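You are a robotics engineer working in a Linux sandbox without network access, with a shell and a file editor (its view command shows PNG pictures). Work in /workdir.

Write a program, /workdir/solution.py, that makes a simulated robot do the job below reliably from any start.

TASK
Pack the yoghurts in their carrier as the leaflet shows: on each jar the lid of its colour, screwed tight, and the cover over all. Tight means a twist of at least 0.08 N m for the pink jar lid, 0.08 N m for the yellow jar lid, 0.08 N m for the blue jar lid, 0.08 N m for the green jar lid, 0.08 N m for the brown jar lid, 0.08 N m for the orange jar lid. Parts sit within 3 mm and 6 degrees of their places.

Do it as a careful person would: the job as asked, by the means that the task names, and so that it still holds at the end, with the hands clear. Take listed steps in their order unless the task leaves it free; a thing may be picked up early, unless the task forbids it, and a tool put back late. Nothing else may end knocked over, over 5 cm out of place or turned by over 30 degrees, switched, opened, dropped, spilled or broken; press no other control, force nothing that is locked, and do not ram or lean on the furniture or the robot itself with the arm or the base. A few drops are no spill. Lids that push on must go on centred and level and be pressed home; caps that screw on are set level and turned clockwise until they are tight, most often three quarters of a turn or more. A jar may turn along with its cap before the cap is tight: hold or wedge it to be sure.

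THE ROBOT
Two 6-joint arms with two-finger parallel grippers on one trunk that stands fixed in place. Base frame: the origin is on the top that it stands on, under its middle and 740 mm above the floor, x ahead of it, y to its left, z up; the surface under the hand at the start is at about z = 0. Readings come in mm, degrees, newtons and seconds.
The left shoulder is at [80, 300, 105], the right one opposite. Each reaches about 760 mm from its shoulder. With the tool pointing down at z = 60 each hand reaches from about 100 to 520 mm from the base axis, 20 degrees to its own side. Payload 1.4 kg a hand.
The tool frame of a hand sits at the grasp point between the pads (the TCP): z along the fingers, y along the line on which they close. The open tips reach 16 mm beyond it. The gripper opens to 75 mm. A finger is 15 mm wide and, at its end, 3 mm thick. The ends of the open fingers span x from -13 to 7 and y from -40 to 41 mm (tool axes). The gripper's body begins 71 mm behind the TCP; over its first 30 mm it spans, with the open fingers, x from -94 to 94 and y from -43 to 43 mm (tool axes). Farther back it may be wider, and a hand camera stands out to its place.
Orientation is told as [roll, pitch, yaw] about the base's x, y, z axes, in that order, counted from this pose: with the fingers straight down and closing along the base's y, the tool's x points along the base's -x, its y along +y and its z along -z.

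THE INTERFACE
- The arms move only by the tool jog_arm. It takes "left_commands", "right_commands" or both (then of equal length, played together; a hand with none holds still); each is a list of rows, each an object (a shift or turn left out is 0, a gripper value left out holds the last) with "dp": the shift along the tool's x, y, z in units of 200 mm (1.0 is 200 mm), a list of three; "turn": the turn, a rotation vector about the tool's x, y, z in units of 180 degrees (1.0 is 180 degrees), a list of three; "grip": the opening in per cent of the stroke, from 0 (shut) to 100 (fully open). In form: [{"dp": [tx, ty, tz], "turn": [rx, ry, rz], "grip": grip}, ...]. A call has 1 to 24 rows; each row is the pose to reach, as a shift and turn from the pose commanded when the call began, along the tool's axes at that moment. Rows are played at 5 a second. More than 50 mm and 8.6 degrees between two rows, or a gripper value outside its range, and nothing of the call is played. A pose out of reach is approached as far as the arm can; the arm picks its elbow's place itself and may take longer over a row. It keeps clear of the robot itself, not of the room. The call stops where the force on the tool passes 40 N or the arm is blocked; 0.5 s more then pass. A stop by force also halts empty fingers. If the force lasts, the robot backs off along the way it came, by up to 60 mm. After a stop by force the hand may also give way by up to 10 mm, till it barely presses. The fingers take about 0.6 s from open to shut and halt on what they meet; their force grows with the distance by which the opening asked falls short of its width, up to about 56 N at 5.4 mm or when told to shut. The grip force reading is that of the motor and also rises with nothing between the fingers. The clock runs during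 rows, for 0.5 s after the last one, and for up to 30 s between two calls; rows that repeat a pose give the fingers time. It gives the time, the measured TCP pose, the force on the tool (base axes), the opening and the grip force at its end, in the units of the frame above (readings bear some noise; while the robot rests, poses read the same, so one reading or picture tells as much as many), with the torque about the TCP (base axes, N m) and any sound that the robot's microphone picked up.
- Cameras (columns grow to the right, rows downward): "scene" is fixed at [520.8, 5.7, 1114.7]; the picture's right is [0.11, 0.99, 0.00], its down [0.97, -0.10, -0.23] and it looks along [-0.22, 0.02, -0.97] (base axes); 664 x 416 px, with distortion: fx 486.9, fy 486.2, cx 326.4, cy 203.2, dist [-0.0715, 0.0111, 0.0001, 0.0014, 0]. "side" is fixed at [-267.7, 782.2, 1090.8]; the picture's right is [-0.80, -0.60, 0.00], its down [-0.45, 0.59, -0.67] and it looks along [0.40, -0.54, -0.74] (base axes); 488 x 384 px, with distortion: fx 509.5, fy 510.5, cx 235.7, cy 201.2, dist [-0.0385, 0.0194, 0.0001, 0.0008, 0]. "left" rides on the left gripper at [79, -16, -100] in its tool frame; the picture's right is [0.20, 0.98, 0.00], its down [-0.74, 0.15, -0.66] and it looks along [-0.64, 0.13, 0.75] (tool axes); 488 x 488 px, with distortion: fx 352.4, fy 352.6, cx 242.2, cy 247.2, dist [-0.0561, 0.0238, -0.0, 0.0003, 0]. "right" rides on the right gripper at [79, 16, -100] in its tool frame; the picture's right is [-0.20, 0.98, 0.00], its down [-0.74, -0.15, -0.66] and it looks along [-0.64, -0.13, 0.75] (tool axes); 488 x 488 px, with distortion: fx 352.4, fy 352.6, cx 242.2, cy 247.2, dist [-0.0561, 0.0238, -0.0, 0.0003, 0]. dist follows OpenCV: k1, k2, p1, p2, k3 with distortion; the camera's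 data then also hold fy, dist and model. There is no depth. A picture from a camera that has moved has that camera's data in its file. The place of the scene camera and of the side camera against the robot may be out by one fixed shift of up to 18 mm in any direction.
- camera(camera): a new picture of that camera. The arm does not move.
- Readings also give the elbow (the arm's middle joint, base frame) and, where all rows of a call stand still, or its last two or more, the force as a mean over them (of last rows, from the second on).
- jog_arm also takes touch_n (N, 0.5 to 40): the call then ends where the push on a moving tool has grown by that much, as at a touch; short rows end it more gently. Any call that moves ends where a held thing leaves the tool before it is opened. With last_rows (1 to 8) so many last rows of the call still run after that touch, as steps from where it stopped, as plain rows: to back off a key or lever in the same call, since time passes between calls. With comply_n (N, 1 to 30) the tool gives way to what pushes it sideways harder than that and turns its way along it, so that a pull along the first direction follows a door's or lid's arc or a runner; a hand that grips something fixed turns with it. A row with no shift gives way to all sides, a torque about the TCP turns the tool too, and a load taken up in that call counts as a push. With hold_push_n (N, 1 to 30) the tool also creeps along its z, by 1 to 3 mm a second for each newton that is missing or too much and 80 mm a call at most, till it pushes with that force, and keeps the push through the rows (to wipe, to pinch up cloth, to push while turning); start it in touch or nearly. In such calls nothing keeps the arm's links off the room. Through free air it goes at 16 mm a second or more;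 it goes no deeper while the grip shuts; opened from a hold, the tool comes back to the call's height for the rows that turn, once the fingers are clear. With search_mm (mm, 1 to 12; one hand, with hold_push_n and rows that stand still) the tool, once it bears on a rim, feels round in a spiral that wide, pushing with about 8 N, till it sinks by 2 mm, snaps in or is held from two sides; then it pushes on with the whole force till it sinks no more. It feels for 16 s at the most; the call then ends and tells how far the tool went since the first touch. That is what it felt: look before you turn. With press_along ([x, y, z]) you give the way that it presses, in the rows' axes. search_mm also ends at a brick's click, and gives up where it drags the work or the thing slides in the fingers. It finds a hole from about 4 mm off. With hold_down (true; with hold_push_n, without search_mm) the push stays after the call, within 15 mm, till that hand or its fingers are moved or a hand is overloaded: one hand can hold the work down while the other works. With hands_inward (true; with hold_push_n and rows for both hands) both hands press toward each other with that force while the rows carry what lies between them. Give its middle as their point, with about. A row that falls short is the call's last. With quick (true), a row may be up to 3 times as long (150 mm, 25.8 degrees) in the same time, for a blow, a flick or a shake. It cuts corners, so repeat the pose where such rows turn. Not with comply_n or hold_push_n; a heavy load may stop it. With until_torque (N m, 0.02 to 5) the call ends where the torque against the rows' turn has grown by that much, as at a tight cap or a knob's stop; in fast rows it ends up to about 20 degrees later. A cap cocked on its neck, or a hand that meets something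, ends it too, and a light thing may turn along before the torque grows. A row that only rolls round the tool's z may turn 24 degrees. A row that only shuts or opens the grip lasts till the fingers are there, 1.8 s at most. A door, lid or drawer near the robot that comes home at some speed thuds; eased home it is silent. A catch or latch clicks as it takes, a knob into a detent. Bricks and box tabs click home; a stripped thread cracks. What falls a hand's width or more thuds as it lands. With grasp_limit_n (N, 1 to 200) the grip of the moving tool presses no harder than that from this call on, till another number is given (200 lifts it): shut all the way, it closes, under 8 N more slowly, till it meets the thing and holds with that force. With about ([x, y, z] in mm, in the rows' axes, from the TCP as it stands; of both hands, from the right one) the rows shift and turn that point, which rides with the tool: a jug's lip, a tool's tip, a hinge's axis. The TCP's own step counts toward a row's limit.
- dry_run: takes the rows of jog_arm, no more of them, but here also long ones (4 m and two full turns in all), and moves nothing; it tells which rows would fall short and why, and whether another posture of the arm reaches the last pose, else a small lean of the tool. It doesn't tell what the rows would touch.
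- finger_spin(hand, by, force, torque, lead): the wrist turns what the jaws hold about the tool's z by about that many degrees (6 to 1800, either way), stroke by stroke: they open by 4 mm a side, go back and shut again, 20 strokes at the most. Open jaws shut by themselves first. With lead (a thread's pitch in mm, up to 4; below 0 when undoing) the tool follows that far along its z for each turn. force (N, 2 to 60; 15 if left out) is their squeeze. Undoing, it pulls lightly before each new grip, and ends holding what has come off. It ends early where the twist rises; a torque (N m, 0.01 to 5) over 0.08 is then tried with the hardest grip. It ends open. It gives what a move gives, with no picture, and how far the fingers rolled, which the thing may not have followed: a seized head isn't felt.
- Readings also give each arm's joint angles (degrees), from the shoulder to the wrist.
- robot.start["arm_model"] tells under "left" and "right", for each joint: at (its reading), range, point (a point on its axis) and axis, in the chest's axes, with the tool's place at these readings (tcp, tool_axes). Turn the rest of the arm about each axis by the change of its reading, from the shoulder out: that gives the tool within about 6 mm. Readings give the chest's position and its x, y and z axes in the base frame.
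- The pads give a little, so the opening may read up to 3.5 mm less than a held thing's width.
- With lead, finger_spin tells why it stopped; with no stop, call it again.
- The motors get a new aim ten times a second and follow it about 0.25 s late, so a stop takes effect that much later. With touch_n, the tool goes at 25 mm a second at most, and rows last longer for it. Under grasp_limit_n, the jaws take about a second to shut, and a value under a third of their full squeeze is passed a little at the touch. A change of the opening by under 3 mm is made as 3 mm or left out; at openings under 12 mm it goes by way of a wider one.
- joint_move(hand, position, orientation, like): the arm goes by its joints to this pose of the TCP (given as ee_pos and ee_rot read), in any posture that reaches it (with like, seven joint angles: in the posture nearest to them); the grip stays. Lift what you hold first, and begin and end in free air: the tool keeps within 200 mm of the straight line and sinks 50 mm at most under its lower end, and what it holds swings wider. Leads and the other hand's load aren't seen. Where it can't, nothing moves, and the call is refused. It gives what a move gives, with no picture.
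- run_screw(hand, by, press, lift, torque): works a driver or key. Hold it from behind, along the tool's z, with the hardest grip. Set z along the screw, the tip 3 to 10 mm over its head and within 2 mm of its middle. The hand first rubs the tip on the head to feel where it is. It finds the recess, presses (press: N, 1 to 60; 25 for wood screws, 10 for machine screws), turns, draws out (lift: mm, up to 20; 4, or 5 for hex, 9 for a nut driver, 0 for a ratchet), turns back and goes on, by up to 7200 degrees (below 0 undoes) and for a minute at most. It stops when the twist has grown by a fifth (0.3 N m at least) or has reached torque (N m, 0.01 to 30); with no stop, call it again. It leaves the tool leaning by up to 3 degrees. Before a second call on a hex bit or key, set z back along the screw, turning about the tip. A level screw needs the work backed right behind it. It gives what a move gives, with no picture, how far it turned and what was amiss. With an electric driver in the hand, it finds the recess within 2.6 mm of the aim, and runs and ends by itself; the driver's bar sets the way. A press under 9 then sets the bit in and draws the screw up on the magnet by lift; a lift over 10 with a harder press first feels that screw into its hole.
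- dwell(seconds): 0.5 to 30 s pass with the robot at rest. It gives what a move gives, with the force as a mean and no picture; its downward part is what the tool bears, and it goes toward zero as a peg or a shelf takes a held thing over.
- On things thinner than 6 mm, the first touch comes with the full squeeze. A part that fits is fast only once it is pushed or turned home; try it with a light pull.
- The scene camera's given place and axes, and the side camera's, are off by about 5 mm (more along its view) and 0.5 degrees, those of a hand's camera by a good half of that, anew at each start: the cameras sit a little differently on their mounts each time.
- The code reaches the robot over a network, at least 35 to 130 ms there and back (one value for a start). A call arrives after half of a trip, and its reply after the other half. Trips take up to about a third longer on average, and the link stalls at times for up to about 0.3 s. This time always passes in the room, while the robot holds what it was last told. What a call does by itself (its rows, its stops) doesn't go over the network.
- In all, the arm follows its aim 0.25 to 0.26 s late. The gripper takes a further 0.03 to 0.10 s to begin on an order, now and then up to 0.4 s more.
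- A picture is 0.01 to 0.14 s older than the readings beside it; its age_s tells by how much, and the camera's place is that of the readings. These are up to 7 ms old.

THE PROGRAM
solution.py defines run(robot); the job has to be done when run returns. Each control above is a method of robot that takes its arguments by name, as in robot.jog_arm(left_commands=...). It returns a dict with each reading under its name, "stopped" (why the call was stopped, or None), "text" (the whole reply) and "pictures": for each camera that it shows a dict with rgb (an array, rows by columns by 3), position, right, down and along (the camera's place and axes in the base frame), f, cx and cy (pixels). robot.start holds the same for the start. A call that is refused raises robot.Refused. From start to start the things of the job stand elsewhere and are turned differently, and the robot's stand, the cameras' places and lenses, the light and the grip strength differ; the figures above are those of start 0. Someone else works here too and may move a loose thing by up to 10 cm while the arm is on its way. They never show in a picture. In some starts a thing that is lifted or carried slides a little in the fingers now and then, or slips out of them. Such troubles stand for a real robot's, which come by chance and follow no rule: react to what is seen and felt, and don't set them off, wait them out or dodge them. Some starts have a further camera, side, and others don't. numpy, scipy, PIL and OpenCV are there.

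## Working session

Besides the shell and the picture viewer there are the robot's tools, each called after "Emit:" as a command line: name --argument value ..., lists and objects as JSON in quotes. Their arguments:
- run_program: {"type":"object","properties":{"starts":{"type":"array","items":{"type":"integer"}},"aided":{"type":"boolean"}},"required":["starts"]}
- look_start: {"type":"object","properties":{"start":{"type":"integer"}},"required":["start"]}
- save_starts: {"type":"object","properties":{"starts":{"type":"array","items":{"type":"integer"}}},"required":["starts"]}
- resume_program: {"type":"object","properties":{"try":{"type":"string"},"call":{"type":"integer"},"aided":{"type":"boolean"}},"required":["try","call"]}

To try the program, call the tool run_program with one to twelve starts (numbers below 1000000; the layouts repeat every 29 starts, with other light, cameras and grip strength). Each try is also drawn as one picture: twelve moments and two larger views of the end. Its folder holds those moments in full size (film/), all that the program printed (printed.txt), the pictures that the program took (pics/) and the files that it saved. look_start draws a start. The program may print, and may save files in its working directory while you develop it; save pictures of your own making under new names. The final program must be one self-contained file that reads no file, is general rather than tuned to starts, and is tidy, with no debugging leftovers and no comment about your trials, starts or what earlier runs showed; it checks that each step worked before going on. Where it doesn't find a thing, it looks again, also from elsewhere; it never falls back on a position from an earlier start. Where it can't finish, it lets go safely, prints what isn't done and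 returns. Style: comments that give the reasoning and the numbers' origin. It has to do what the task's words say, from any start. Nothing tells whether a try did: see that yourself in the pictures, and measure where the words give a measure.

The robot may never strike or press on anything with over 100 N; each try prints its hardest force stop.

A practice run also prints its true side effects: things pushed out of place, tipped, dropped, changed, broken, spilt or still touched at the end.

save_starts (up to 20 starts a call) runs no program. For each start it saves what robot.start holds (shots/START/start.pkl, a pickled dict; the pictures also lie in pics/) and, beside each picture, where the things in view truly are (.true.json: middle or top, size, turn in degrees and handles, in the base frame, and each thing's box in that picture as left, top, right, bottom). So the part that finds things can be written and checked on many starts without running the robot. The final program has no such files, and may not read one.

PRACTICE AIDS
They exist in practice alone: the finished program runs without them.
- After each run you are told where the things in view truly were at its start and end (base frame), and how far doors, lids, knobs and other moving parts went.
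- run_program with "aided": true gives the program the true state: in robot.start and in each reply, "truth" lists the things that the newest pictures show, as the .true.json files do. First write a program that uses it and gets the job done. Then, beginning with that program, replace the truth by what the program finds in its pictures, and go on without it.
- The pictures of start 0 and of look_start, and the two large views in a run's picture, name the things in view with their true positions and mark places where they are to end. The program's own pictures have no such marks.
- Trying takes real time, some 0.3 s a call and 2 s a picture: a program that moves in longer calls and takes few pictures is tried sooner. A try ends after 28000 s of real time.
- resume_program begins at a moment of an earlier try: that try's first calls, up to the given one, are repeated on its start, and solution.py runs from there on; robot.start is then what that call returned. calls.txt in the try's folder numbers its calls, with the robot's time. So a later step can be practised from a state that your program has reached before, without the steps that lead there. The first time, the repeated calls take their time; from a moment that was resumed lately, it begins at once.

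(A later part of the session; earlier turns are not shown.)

View /workdir/m206.png

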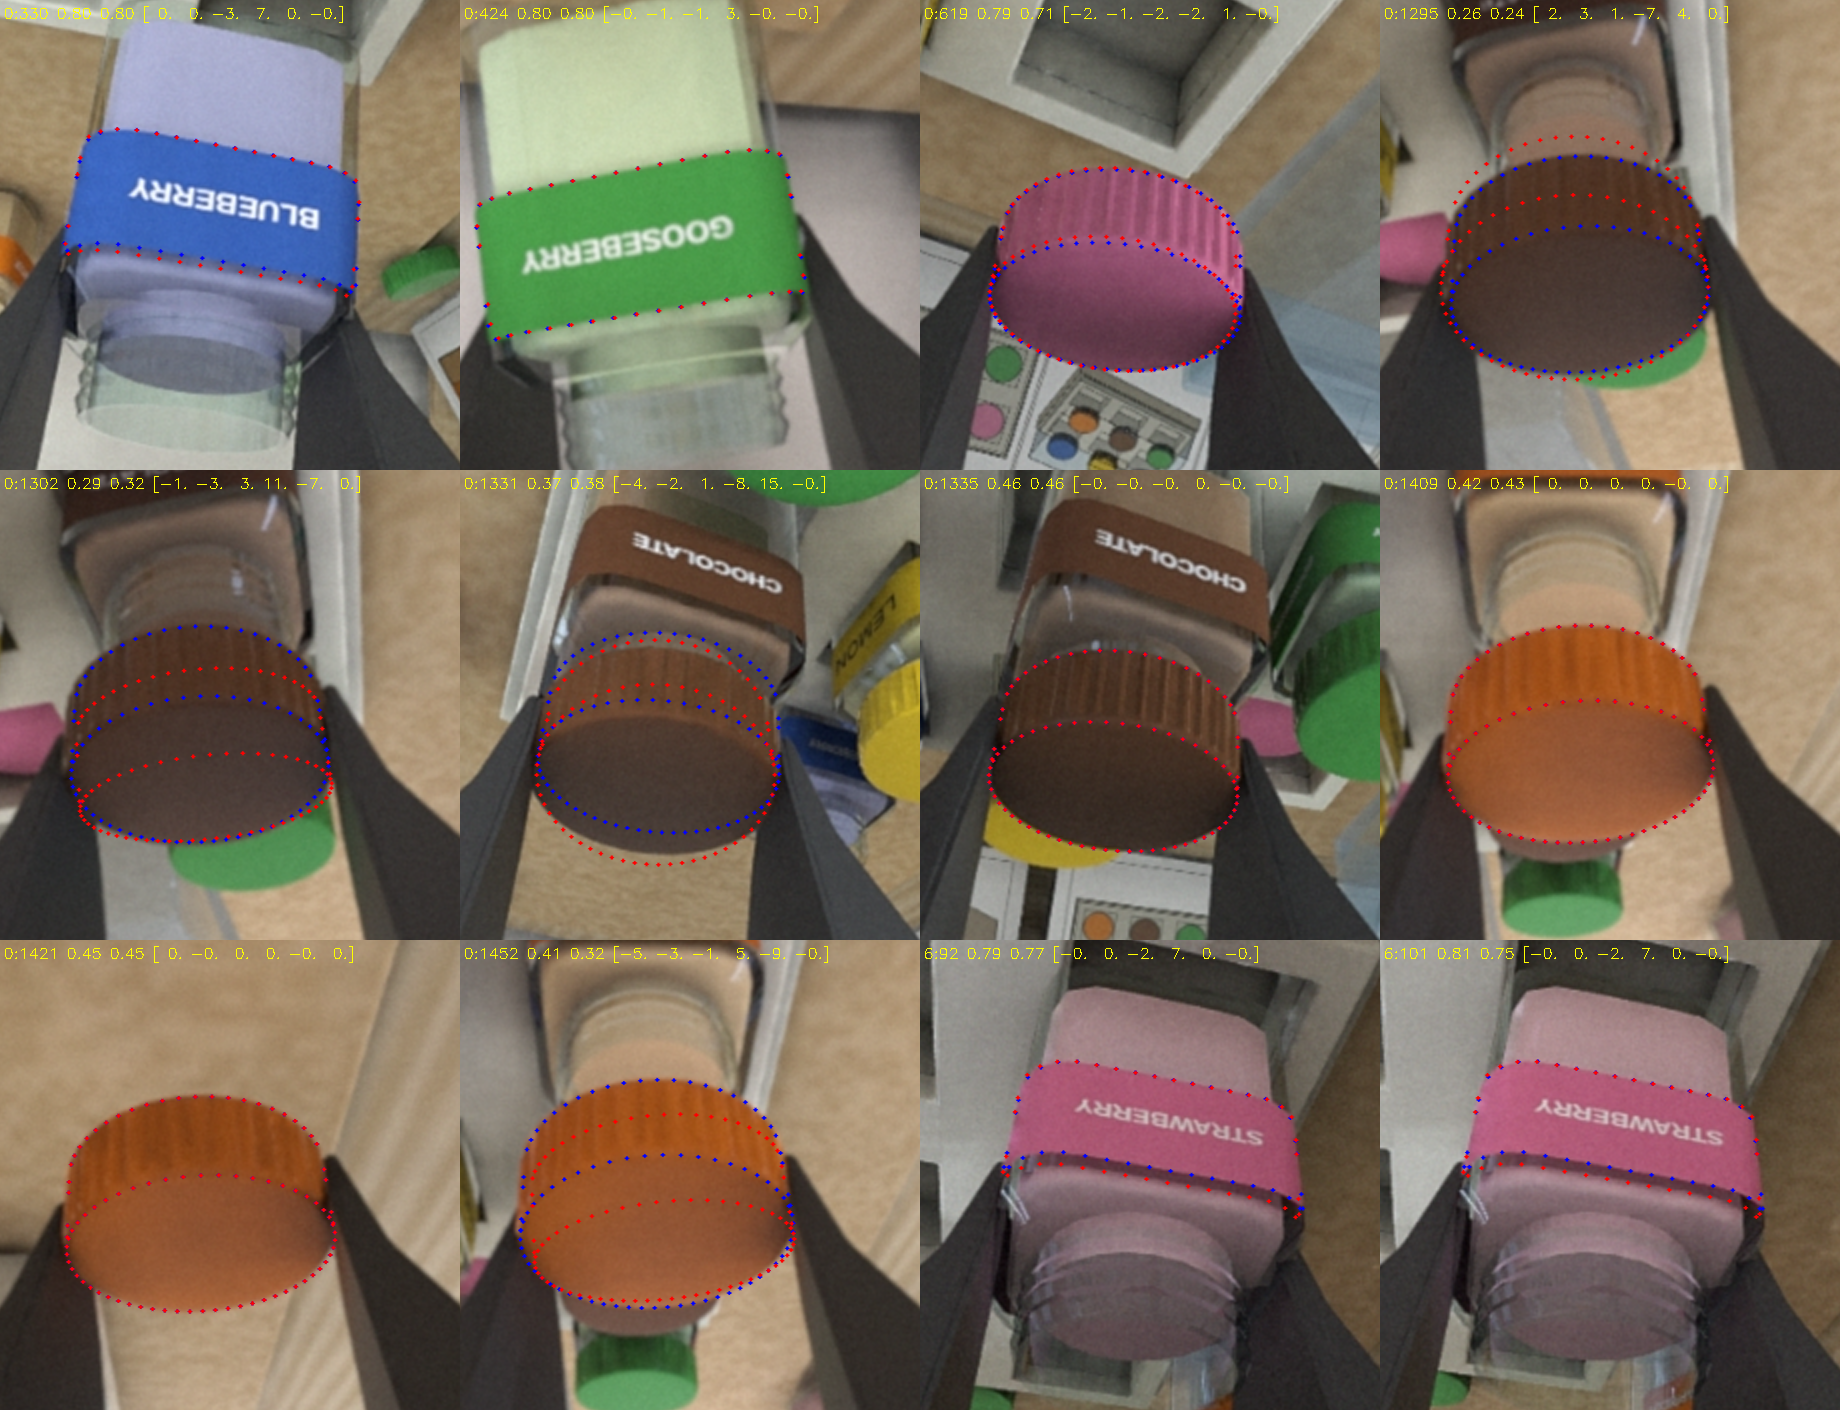

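```bash
cd /workdir && ls && wc -l src/*.py && cat src/10_geometry.py src/20_room.py
```

```text
__pycache__
a1.py
a10.py
a11.py
a2.py
a3.py
a4.py
a5.py
a6.py
a7.py
a8.py
a9.py
build.sh
cal.pkl
col.pkl
dev
dl.py
ed.py
exp
heldset.py
lib0.py
m200.png
m201.png
m202.png
m203.png
m204.png
m205.png
m206.png
mock.py
mont.py
o1.txt
o2.txt
pics
runs
shots
solution.py
src
src_v1
start0
t1.py
t10.py
t11.py
t12.py
t13.py
t14.py
t15.py
t16.py
t2.py
t3.py
t4.py
t5.py
t6.py
t6b.py
t7.py
t8.py
t9.py
v
   129 src/10_geometry.py
   253 src/20_room.py
   207 src/30_arm.py
   274 src/40_view.py
   141 src/45_carrier.py
   260 src/50_pots.py
   124 src/55_table.py
   183 src/60_plan.py
   172 src/70_look.py
   251 src/75_track.py
   252 src/80_pack.py
  2246 total
import collections
import itertools

import cv2
import numpy as np
from scipy.optimize import least_squares
from scipy.spatial.transform import Rotation


# ---------------------------------------------------------------- geometry
# Lengths are mm and angles degrees throughout. A pose is a 4 x 4 matrix; most helpers also take stacks of them.

def rot(axis, degrees):
    angle = np.radians(np.asarray(degrees, float))
    i, j = (axis + 1) % 3, (axis + 2) % 3
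    R = np.zeros(angle.shape + (3, 3))
    R[..., axis, axis] = 1
    R[..., i, i] = R[..., j, j] = np.cos(angle)
    R[..., j, i] = np.sin(angle)
    R[..., i, j] = -np.sin(angle)
    return R


def pose(R=np.eye(3), p=(0, 0, 0)):
    R, p = np.asarray(R, float), np.asarray(p, float)
    M = np.zeros(np.broadcast_shapes(R.shape[:-2], p.shape[:-1]) + (4, 4))
    M[..., :3, :3], M[..., :3, 3], M[..., 3, 3] = R, p, 1
    return M


def shift(x=0, y=0, z=0):
    return pose(p=np.stack(np.broadcast_arrays(x, y, z), -1))


def turn(axis, degrees):
    return pose(rot(axis, degrees))


def inv(M):
    R = np.swapaxes(M[..., :3, :3], -1, -2)
    return pose(R, -(R @ M[..., :3, 3:])[..., 0])


def carry(M, points):
    """The points (n x 3) as the pose, or each of a stack of poses, places them."""
    return points @ np.swapaxes(M[..., :3, :3], -1, -2) + M[..., None, :3, 3]


def twist(x):
    """The pose of a shift x[:3] and a rotation vector x[3:]."""
    return pose(Rotation.from_rotvec(np.array(x[3:6]), degrees=True).as_matrix(), x[:3])


def untwist(M):
    return np.r_[M[:3, 3], Rotation.from_matrix(M[:3, :3]).as_rotvec(degrees=True)]


def norm(v):
    return np.linalg.norm(v, axis=-1)


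def unit(v):
    return v / np.maximum(norm(v)[..., None], 1e-9)


def angle_between(a, b):
    return np.degrees(np.arccos(np.clip((unit(a) * unit(b)).sum(-1), -1, 1)))


def tilt(M):
    return np.degrees(np.arccos(np.clip(M[..., 2, 2], -1, 1)))


def heading(M):
    return np.degrees(np.arctan2(M[..., 1, 0] - M[..., 0, 1], M[..., 0, 0] + M[..., 1, 1]))


def wrap(degrees, period):
    return (degrees + period / 2) % period - period / 2


def combinations(*values):
    """One flat array for each list of values, together running through all their combinations."""
    return [a.ravel() for a in np.meshgrid(*values, indexing='ij')]


# ---------------------------------------------------------------- the arms' kinematics
# Link lengths and ranges are those of robot.start["arm_model"]. The six joints are: base yaw, shoulder, elbow,
# wrist pitch, wrist yaw and roll.

DOWN = np.diag([-1., 1., -1.])                  # the tool's axes at roll = pitch = yaw = 0
UPPER_ARM, FOREARM, FOREARM_BEND, WRIST = 264., 252.25, 13.76, 74.
WRIST_TO_TCP = np.array([44., 0., 166.3])
JOINT_MIN = np.array([-148., -88., 2., -88., -88., -118.])
JOINT_MAX = np.array([148., 118., 175., 88., 88., 118.])


def skeleton(base, q):
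    """The tool's pose, the shoulder, elbow and two wrist points, and the wrist's forward axis."""
    q = np.asarray(q, float)
    yaw = rot(2, q[..., 0])
    shoulder = base + 20 * yaw[..., 0]
    elbow = shoulder + UPPER_ARM * (yaw @ rot(1, q[..., 1]))[..., 2]
    wrist = elbow + FOREARM * (yaw @ rot(1, q[..., 1] + q[..., 2] - FOREARM_BEND))[..., 2]
    pitched = yaw @ rot(1, q[..., 1] + q[..., 2] + q[..., 3] - 180)
    hub = wrist - WRIST * pitched[..., 2]
    R = pitched @ rot(0, q[..., 4]) @ rot(2, q[..., 5]) @ DOWN
    return pose(R, hub + R @ WRIST_TO_TCP), shoulder, elbow, wrist, hub, pitched[..., 0]


def forward(base, q):
    return skeleton(base, q)[0]


def inverse(base, M):
    """The joint angles, elbow up, for a tool pose; NaN where it is too far. Ranges are not checked."""
    hub = M[..., :3, 3] - M[..., :3, :3] @ WRIST_TO_TCP - base
    yaw = np.degrees(np.arctan2(hub[..., 1], hub[..., 0]))
    N = rot(2, -yaw) @ M[..., :3, :3] @ DOWN
    pitch = np.arctan2(N[..., 0, 2], N[..., 2, 2])
    lean = np.degrees(-np.arcsin(np.clip(N[..., 1, 2], -1, 1)))
    roll = np.degrees(np.arctan2(N[..., 1, 0], N[..., 1, 1]))
    out = np.hypot(hub[..., 0], hub[..., 1]) - 20 + WRIST * np.sin(pitch)
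    up = hub[..., 2] + WRIST * np.cos(pitch)
    cosine = (out ** 2 + up ** 2 - UPPER_ARM ** 2 - FOREARM ** 2) / (2 * UPPER_ARM * FOREARM)
    bend = np.arccos(np.where(abs(cosine) <= 1, cosine, np.nan))
    shoulder = np.degrees(np.arctan2(out, up) - np.arctan2(FOREARM * np.sin(bend), UPPER_ARM + FOREARM * np.cos(bend)))
    elbow = np.degrees(bend) + FOREARM_BEND
    return np.stack([yaw, shoulder, elbow, np.degrees(pitch) + 180 - shoulder - elbow, lean, roll], -1)


# ---------------------------------------------------------------- shapes and clearances

class Prism:
    """A box whose upright edges are rounded: jars, lids, carrier, cover and arm links all have this form."""

    def __init__(self, at, half, radius=0.):
        self.at, self.half, self.radius = at, np.asarray(half, float), radius

    def distance(self, points):
        local = abs((points - self.at[:3, 3]) @ self.at[:3, :3]) - self.half
        x, y, z = local[..., 0] + self.radius, local[..., 1] + self.radius, local[..., 2]
        across = np.hypot(np.maximum(x, 0), np.maximum(y, 0)) + np.minimum(np.maximum(x, y), 0) - self.radius
        return np.hypot(np.maximum(across, 0), np.maximum(z, 0)) + np.minimum(np.maximum(across, z), 0)

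    def bounds(self):
        reach = abs(self.at[:3, :3]) @ (self.half - [self.radius, self.radius, 0])
        reach += self.radius * np.hypot(self.at[:3, 0], self.at[:3, 1])
        return self.at[:3, 3] - reach, self.at[:3, 3] + reach


def block(low, high):
    low, high = np.asarray(low, float), np.asarray(high, float)
    return Prism(pose(p=(low + high) / 2), (high - low) / 2)


def rod(a, b, radius):
    z = unit(b - a)
    x = unit(np.cross(z, np.eye(3)[np.argmin(abs(z))]))
    return Prism(pose(np.c_[x, np.cross(z, x), z], (a + b) / 2), (radius, radius, norm(b - a) / 2 + radius), radius)


AMPLE = 30.                                     # a gap wider than this is of no further interest


def gaps(balls, prisms):
    """The gap between each ball (x, y, z, radius) and the nearest prism."""
    flat = balls.reshape(-1, 4)
    x, y, z, radius = np.ascontiguousarray(flat.T)
    reach, gap = radius + AMPLE, np.full(len(flat), AMPLE)
    under = z - reach
    for prism in prisms:
        low, high = prism.bounds()
        near = np.flatnonzero(under < high[2])
        for values, axis in (y, 1), (x, 0), (z, 2):
            v, r = values[near], reach[near]
            near = near[(v + r > low[axis]) & (v - r < high[axis])]
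        gap[near] = np.minimum(gap[near], prism.distance(flat[near, :3]) - radius[near])
    return gap.reshape(balls.shape[:-1])


# A finger's cross sections in the tool frame, measured in hand-camera pictures: z, least x, thickness. The other
# edge runs straight at x = 7.
FINGER = np.array([[16, -4, 2.5], [14, -5, 3], [0, -18, 8], [-22, -36, 14.5], [-42, -55, 19.5], [-58, -88, 26]])
FINGER_EDGE = 7.
FULL_OPENING = 75.


def hand_balls(side, opening):
    """Balls that cover the hand, in the tool frame. The first ten are the finger tips."""
    balls = []
    for z, count in (14, 2), (6, 3), (-5, 3), (-19, 3), (-35, 4), (-53, 4):
        least, thickness = (np.interp(-z, -FINGER[:, 0], FINGER[:, k]) for k in (1, 2))
        r = max(thickness / 2, 2)
        balls += [(x, sign * (opening / 2 + r), z, r)
                  for x in np.linspace(least + r, FINGER_EDGE - r, count) for sign in (-1, 1)]
    balls += [(x, y, -83, 16) for x in (-81, -56, -31, -5) for y in (-30, 0, 30)]         # the fingers' rail
    balls += [(-44, 0, z, 34) for z in (-115, -150, -185)]                                # gripper and roll motors
    balls += [(95, -18 * side, -113, 20), (60, -12 * side, -122, 14), (20, -6 * side, -122, 14)]    # camera, stalk
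    return np.array(balls, float)


TIPS = slice(0, 10)


def place_balls(M, balls):
    centres = carry(M, balls[:, :3])
    return np.concatenate([centres, np.broadcast_to(balls[:, 3:], centres.shape[:-1] + (1,))], -1)


def link_balls(base, q):
    """Balls that cover the arm from the elbow to the wrist motors, with some millimetres to spare."""
    _, _, elbow, wrist, hub, ahead = skeleton(base, q)
    centres = [hub + 45 * ahead, hub + 80 * ahead] + [elbow + t * (wrist - elbow) for t in (0, .25, .5, .75, 1)]
    centres, radii = np.stack(centres, -2), np.c_[[36., 36, 68, 54, 48, 48, 48]]
    return np.concatenate([centres, np.broadcast_to(radii, centres.shape[:-1] + (1,))], -1)


# The things of the job, as measured in pictures. Each pose lies in the middle of the thing's bounding box, with z up
# when it stands upright.
JAR_HALF = np.array([25., 25., 37.5])
LID_RADIUS, LID_HALF = 24., 8.
CARRIER_HALF = np.array([118., 82., 18.])
COVER_HALF = np.array([116., 80., 44.])
BOARD_HALF = np.array([170., 400., 6.])
COVER_BODY, COVER_BAR = Prism(shift(z=-11), (115.8, 79.8, 33)), Prism(shift(z=34), (29.6, 8.2, 10))
SHAPES = {'jar': [Prism(shift(z=-7.5), (25, 25, 30), 8), Prism(shift(z=29), (21, 21, 8.5), 21)],
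          'lid': [Prism(pose(), (LID_RADIUS, LID_RADIUS, LID_HALF), LID_RADIUS)],
          'carrier': [Prism(pose(), CARRIER_HALF)], 'cover': [COVER_BODY, COVER_BAR]}
PERIODS = {'jar': 90, 'lid': 15, 'carrier': 180, 'cover': 180}      # turns after which each is alike; any, for a lid


def ball_grid(radius, *values):
    centres = np.array(combinations(*values), float).T
    return np.c_[centres, np.full(len(centres), radius)]


BALLS = {'jar': ball_grid(16, (-12, 12), (-12, 12), (-24, 0, 22)), 'lid': ball_grid(10, (-12, 0, 12), (-12, 0, 12), [0]),
         'cover': np.r_[ball_grid(12, np.linspace(-106, 106, 9), (-70, 70), [-34]),
                        ball_grid(12, (-106, 106), (-42, -14, 14, 42), [-34]),
                        ball_grid(12, (-106, 0, 106), (-70, 0, 70), [12])]}


class Thing:
    def __init__(self, kind, colour=None):
        self.kind, self.colour = kind, colour
        self.name = f'{colour} {kind}' if colour else kind
        self.at = None                          # its pose, while that is known and no hand holds it
        self.seat = None                        # its pose in the carrier's frame, once it is packed
        self.doubted, self.doubts = False, 0

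    def prisms(self, at=None, less=0.):
        at = self.at if at is None else at
        return [Prism(at @ part.at, part.half - less, max(part.radius - less, 0)) for part in SHAPES[self.kind]]

    def alike(self, at, before):
        """Of the poses in which the thing looks as at the first, the one turned most like the second."""
        angle = heading(inv(at) @ before)
        return at @ turn(2, angle if self.kind == 'lid' else angle - wrap(angle, PERIODS[self.kind]))


class Room:
    """What the arms must keep clear of."""

    def __init__(self):
        self.things, self.arms = [], []
        self.board = None
        self.wall = shift(y=-450)               # until they are seen, these are taken to be nearer than ever
        self.leaflets = [shift(540, y) for y in (-230, 230)]

    def floors(self):
        if self.board is None:
            return [block((-500, -900, -300), (1200, 900, 2 * BOARD_HALF[2]))]
        return [block((-500, -900, -300), (1200, 900, 0)), Prism(self.board, BOARD_HALF)]

    def floor_under(self, places):
        """The floor's height under each place, and how far it is from there to the board's rim."""
        inside = (BOARD_HALF[:2] - abs(carry(inv(self.board), places)[:, :2])).min(1)
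        return 2 * BOARD_HALF[2] * (inside > 0), abs(inside)

    def fixtures(self):
        """The wall on the right, the leaflets that lean back by 30 degrees, the shelf over them, and on the left
        the space over the neighbouring table and chair."""
        leaflets = [Prism(foot @ turn(1, 30) @ shift(100, 0, 150), (100, 260, 250)) for foot in self.leaflets]
        return leaflets + [Prism(self.wall @ shift(0, -300, 500), (900, 300, 900)),
                           block((min(foot[0, 3] for foot in self.leaflets) - 10, -900, 375), (1200, 900, 450)),
                           block((-900, 600, 0), (60, 1500, 1500)), block((60, 740, 0), (1200, 1500, 1500))]

    def on_table(self, places):
        """Which places lie over the table and far enough from the wall and the leaflets to be a thing's middle."""
        free = gaps(np.c_[places, places[:, 2] / 5], self.fixtures()) > 6
        return free & (places[:, 0] > -60) & (places[:, 1] < 520)

    def obstacles(self, arm, ignore=(), now=False):
        """The camera mast on the base's axis, the things, and the other arm as it is now or when it has made way."""
        prisms = [Prism(shift(0, 0, 30), (50, 50, 30), 50), block((-300, -35, 0), (35, 35, 1500))]
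        prisms += [p for thing in self.things if thing.at is not None and thing not in ignore for p in thing.prisms()]
        for other in self.arms:
            if other is not arm:
                q = other.q if now else other.q_idle
                prisms += other.prisms(q) + (other.load_prisms(q) if other.held not in ignore else [])
        return prisms

    def clearance(self, arm, q, opening, load=None, ignore=(), grasping=False, now=False):
        """The narrowest gap round the arm and its load at each row of joint angles; negative if out of range.

        When grasping, the tips have to come close to the floor, and may even brush it."""
        q = np.asarray(q, float)
        flat = q.reshape(-1, 6)
        result = np.full(len(flat), -AMPLE)
        hand = hand_balls(arm.side, opening)
        balls = hand if load is None else np.r_[hand, load]
        obstacles, allowed = self.fixtures() + self.obstacles(arm, ignore, now), np.flatnonzero(arm.slack(flat) > 0)
        for part in np.array_split(allowed, 1 + len(allowed) // 4000) if len(allowed) else ():
            tool, shoulder, elbow = skeleton(arm.base, flat[part])[:3]
            placed = place_balls(tool, balls)
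            floor = gaps(placed, self.floors())
            if grasping:
                floor[:, TIPS] = 2.5 * (floor[:, TIPS] + 3.2)
            upper = unit(elbow - shoulder)[:, None]
            offset = placed[..., :3] - shoulder[:, None]
            along = np.clip((offset * upper).sum(-1, keepdims=True), 0, UPPER_ARM)
            own = norm(offset - along * upper) - placed[..., 3] - 42
            gap = np.minimum(np.minimum(floor, own), gaps(placed, obstacles + arm.pedestal())).min(1)
            result[part] = np.minimum(gap, gaps(link_balls(arm.base, flat[part]), obstacles + self.floors()).min(1))
        return result.reshape(q.shape[:-1])


def crowding(gap, wanted):
    """A cost that grows as a gap gets narrower than wanted."""
    return np.maximum(1 - gap / wanted, 0) ** 2


SAFE_HEIGHT = 104.                              # just over whatever may stand on the board unseen


def altitude(arm, q, load=None):
    """The height of the lowest part of the hand and its load."""
    balls = hand_balls(arm.side, FULL_OPENING)
    balls = balls if load is None else np.r_[balls, load]
    return (arm.forward(q)[..., 2, :] @ np.c_[balls[:, :3], np.ones(len(balls))].T - balls[:, 3]).min(-1)


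def raised(q, degrees):
    """Leaning the upper arm back lifts the hand and tips it outward."""
    return q + np.outer(degrees, [0, -1, 0, .5, 0, 0])


def route(room, arm, goal, opening):
    """Corners of a path in joint space from where the arm is to the goal, or None.

    The arm sags and swings by up to a centimetre, so the path keeps that far from everything, except near an end
    that is itself closer."""
    start, load = arm.clamp(arm.q), arm.load()
    ends = room.clearance(arm, np.array([start, goal]), opening, load, now=True)

    def costs(paths):
        lengths = norm(np.diff(paths, axis=1) * [8, 7, 6, 4, 3, 2])          # about the mm that each degree sweeps
        steps = np.linspace(0, 1, int(np.clip(lengths.max() / 22, 4, 36)))
        q = (paths[:, :-1, None] + steps[:, None] * np.diff(paths, axis=1)[:, :, None]).reshape(len(paths), -1, 6)
        gone = ((np.cumsum(lengths, 1) - lengths)[..., None] + steps * lengths[..., None]).reshape(len(paths), -1)
        total = lengths.sum(1)
        needed = np.minimum(12, np.minimum(ends[0] - 3 + .1 * gone, ends[1] - 3 + .1 * (total[:, None] - gone)))
        gap = room.clearance(arm, q, opening, load, now=True)
        risk = 3 * crowding(gap, 25) + np.clip((SAFE_HEIGHT + 10 - altitude(arm, q, load)) / 8, 0, 5)
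        cost = total + (risk * np.repeat(lengths, len(steps), 1)).sum(1) / len(steps)
        return np.where((gap >= needed).all(1), cost, np.inf)

    first, second = combinations([0, 5, 10, 17, 26], [0, 5, 10, 17, 26])
    corners = np.stack([raised(start, first), raised(goal, second)], 1)
    random = np.random.default_rng(0)
    for spread in 0, 1, 1, 2, 2, 3, 3:
        if spread:
            mix = random.uniform(0, .5, (60, 2, 1)) ** 2
            corners = np.stack([start, goal]) + mix * np.stack([goal - start, start - goal])
            corners += spread * random.normal([0, -8, -2, 4, 0, 0], [5, 6, 8, 8, 8, 12], (60, 2, 6))
        paths = np.concatenate([np.tile(start, (len(corners), 1, 1)), arm.clamp(corners),
                                np.tile(goal, (len(corners), 1, 1))], 1)
        cost = costs(paths)
        if np.isfinite(cost.min()):
            return paths[np.argmin(cost)]
    return None
```

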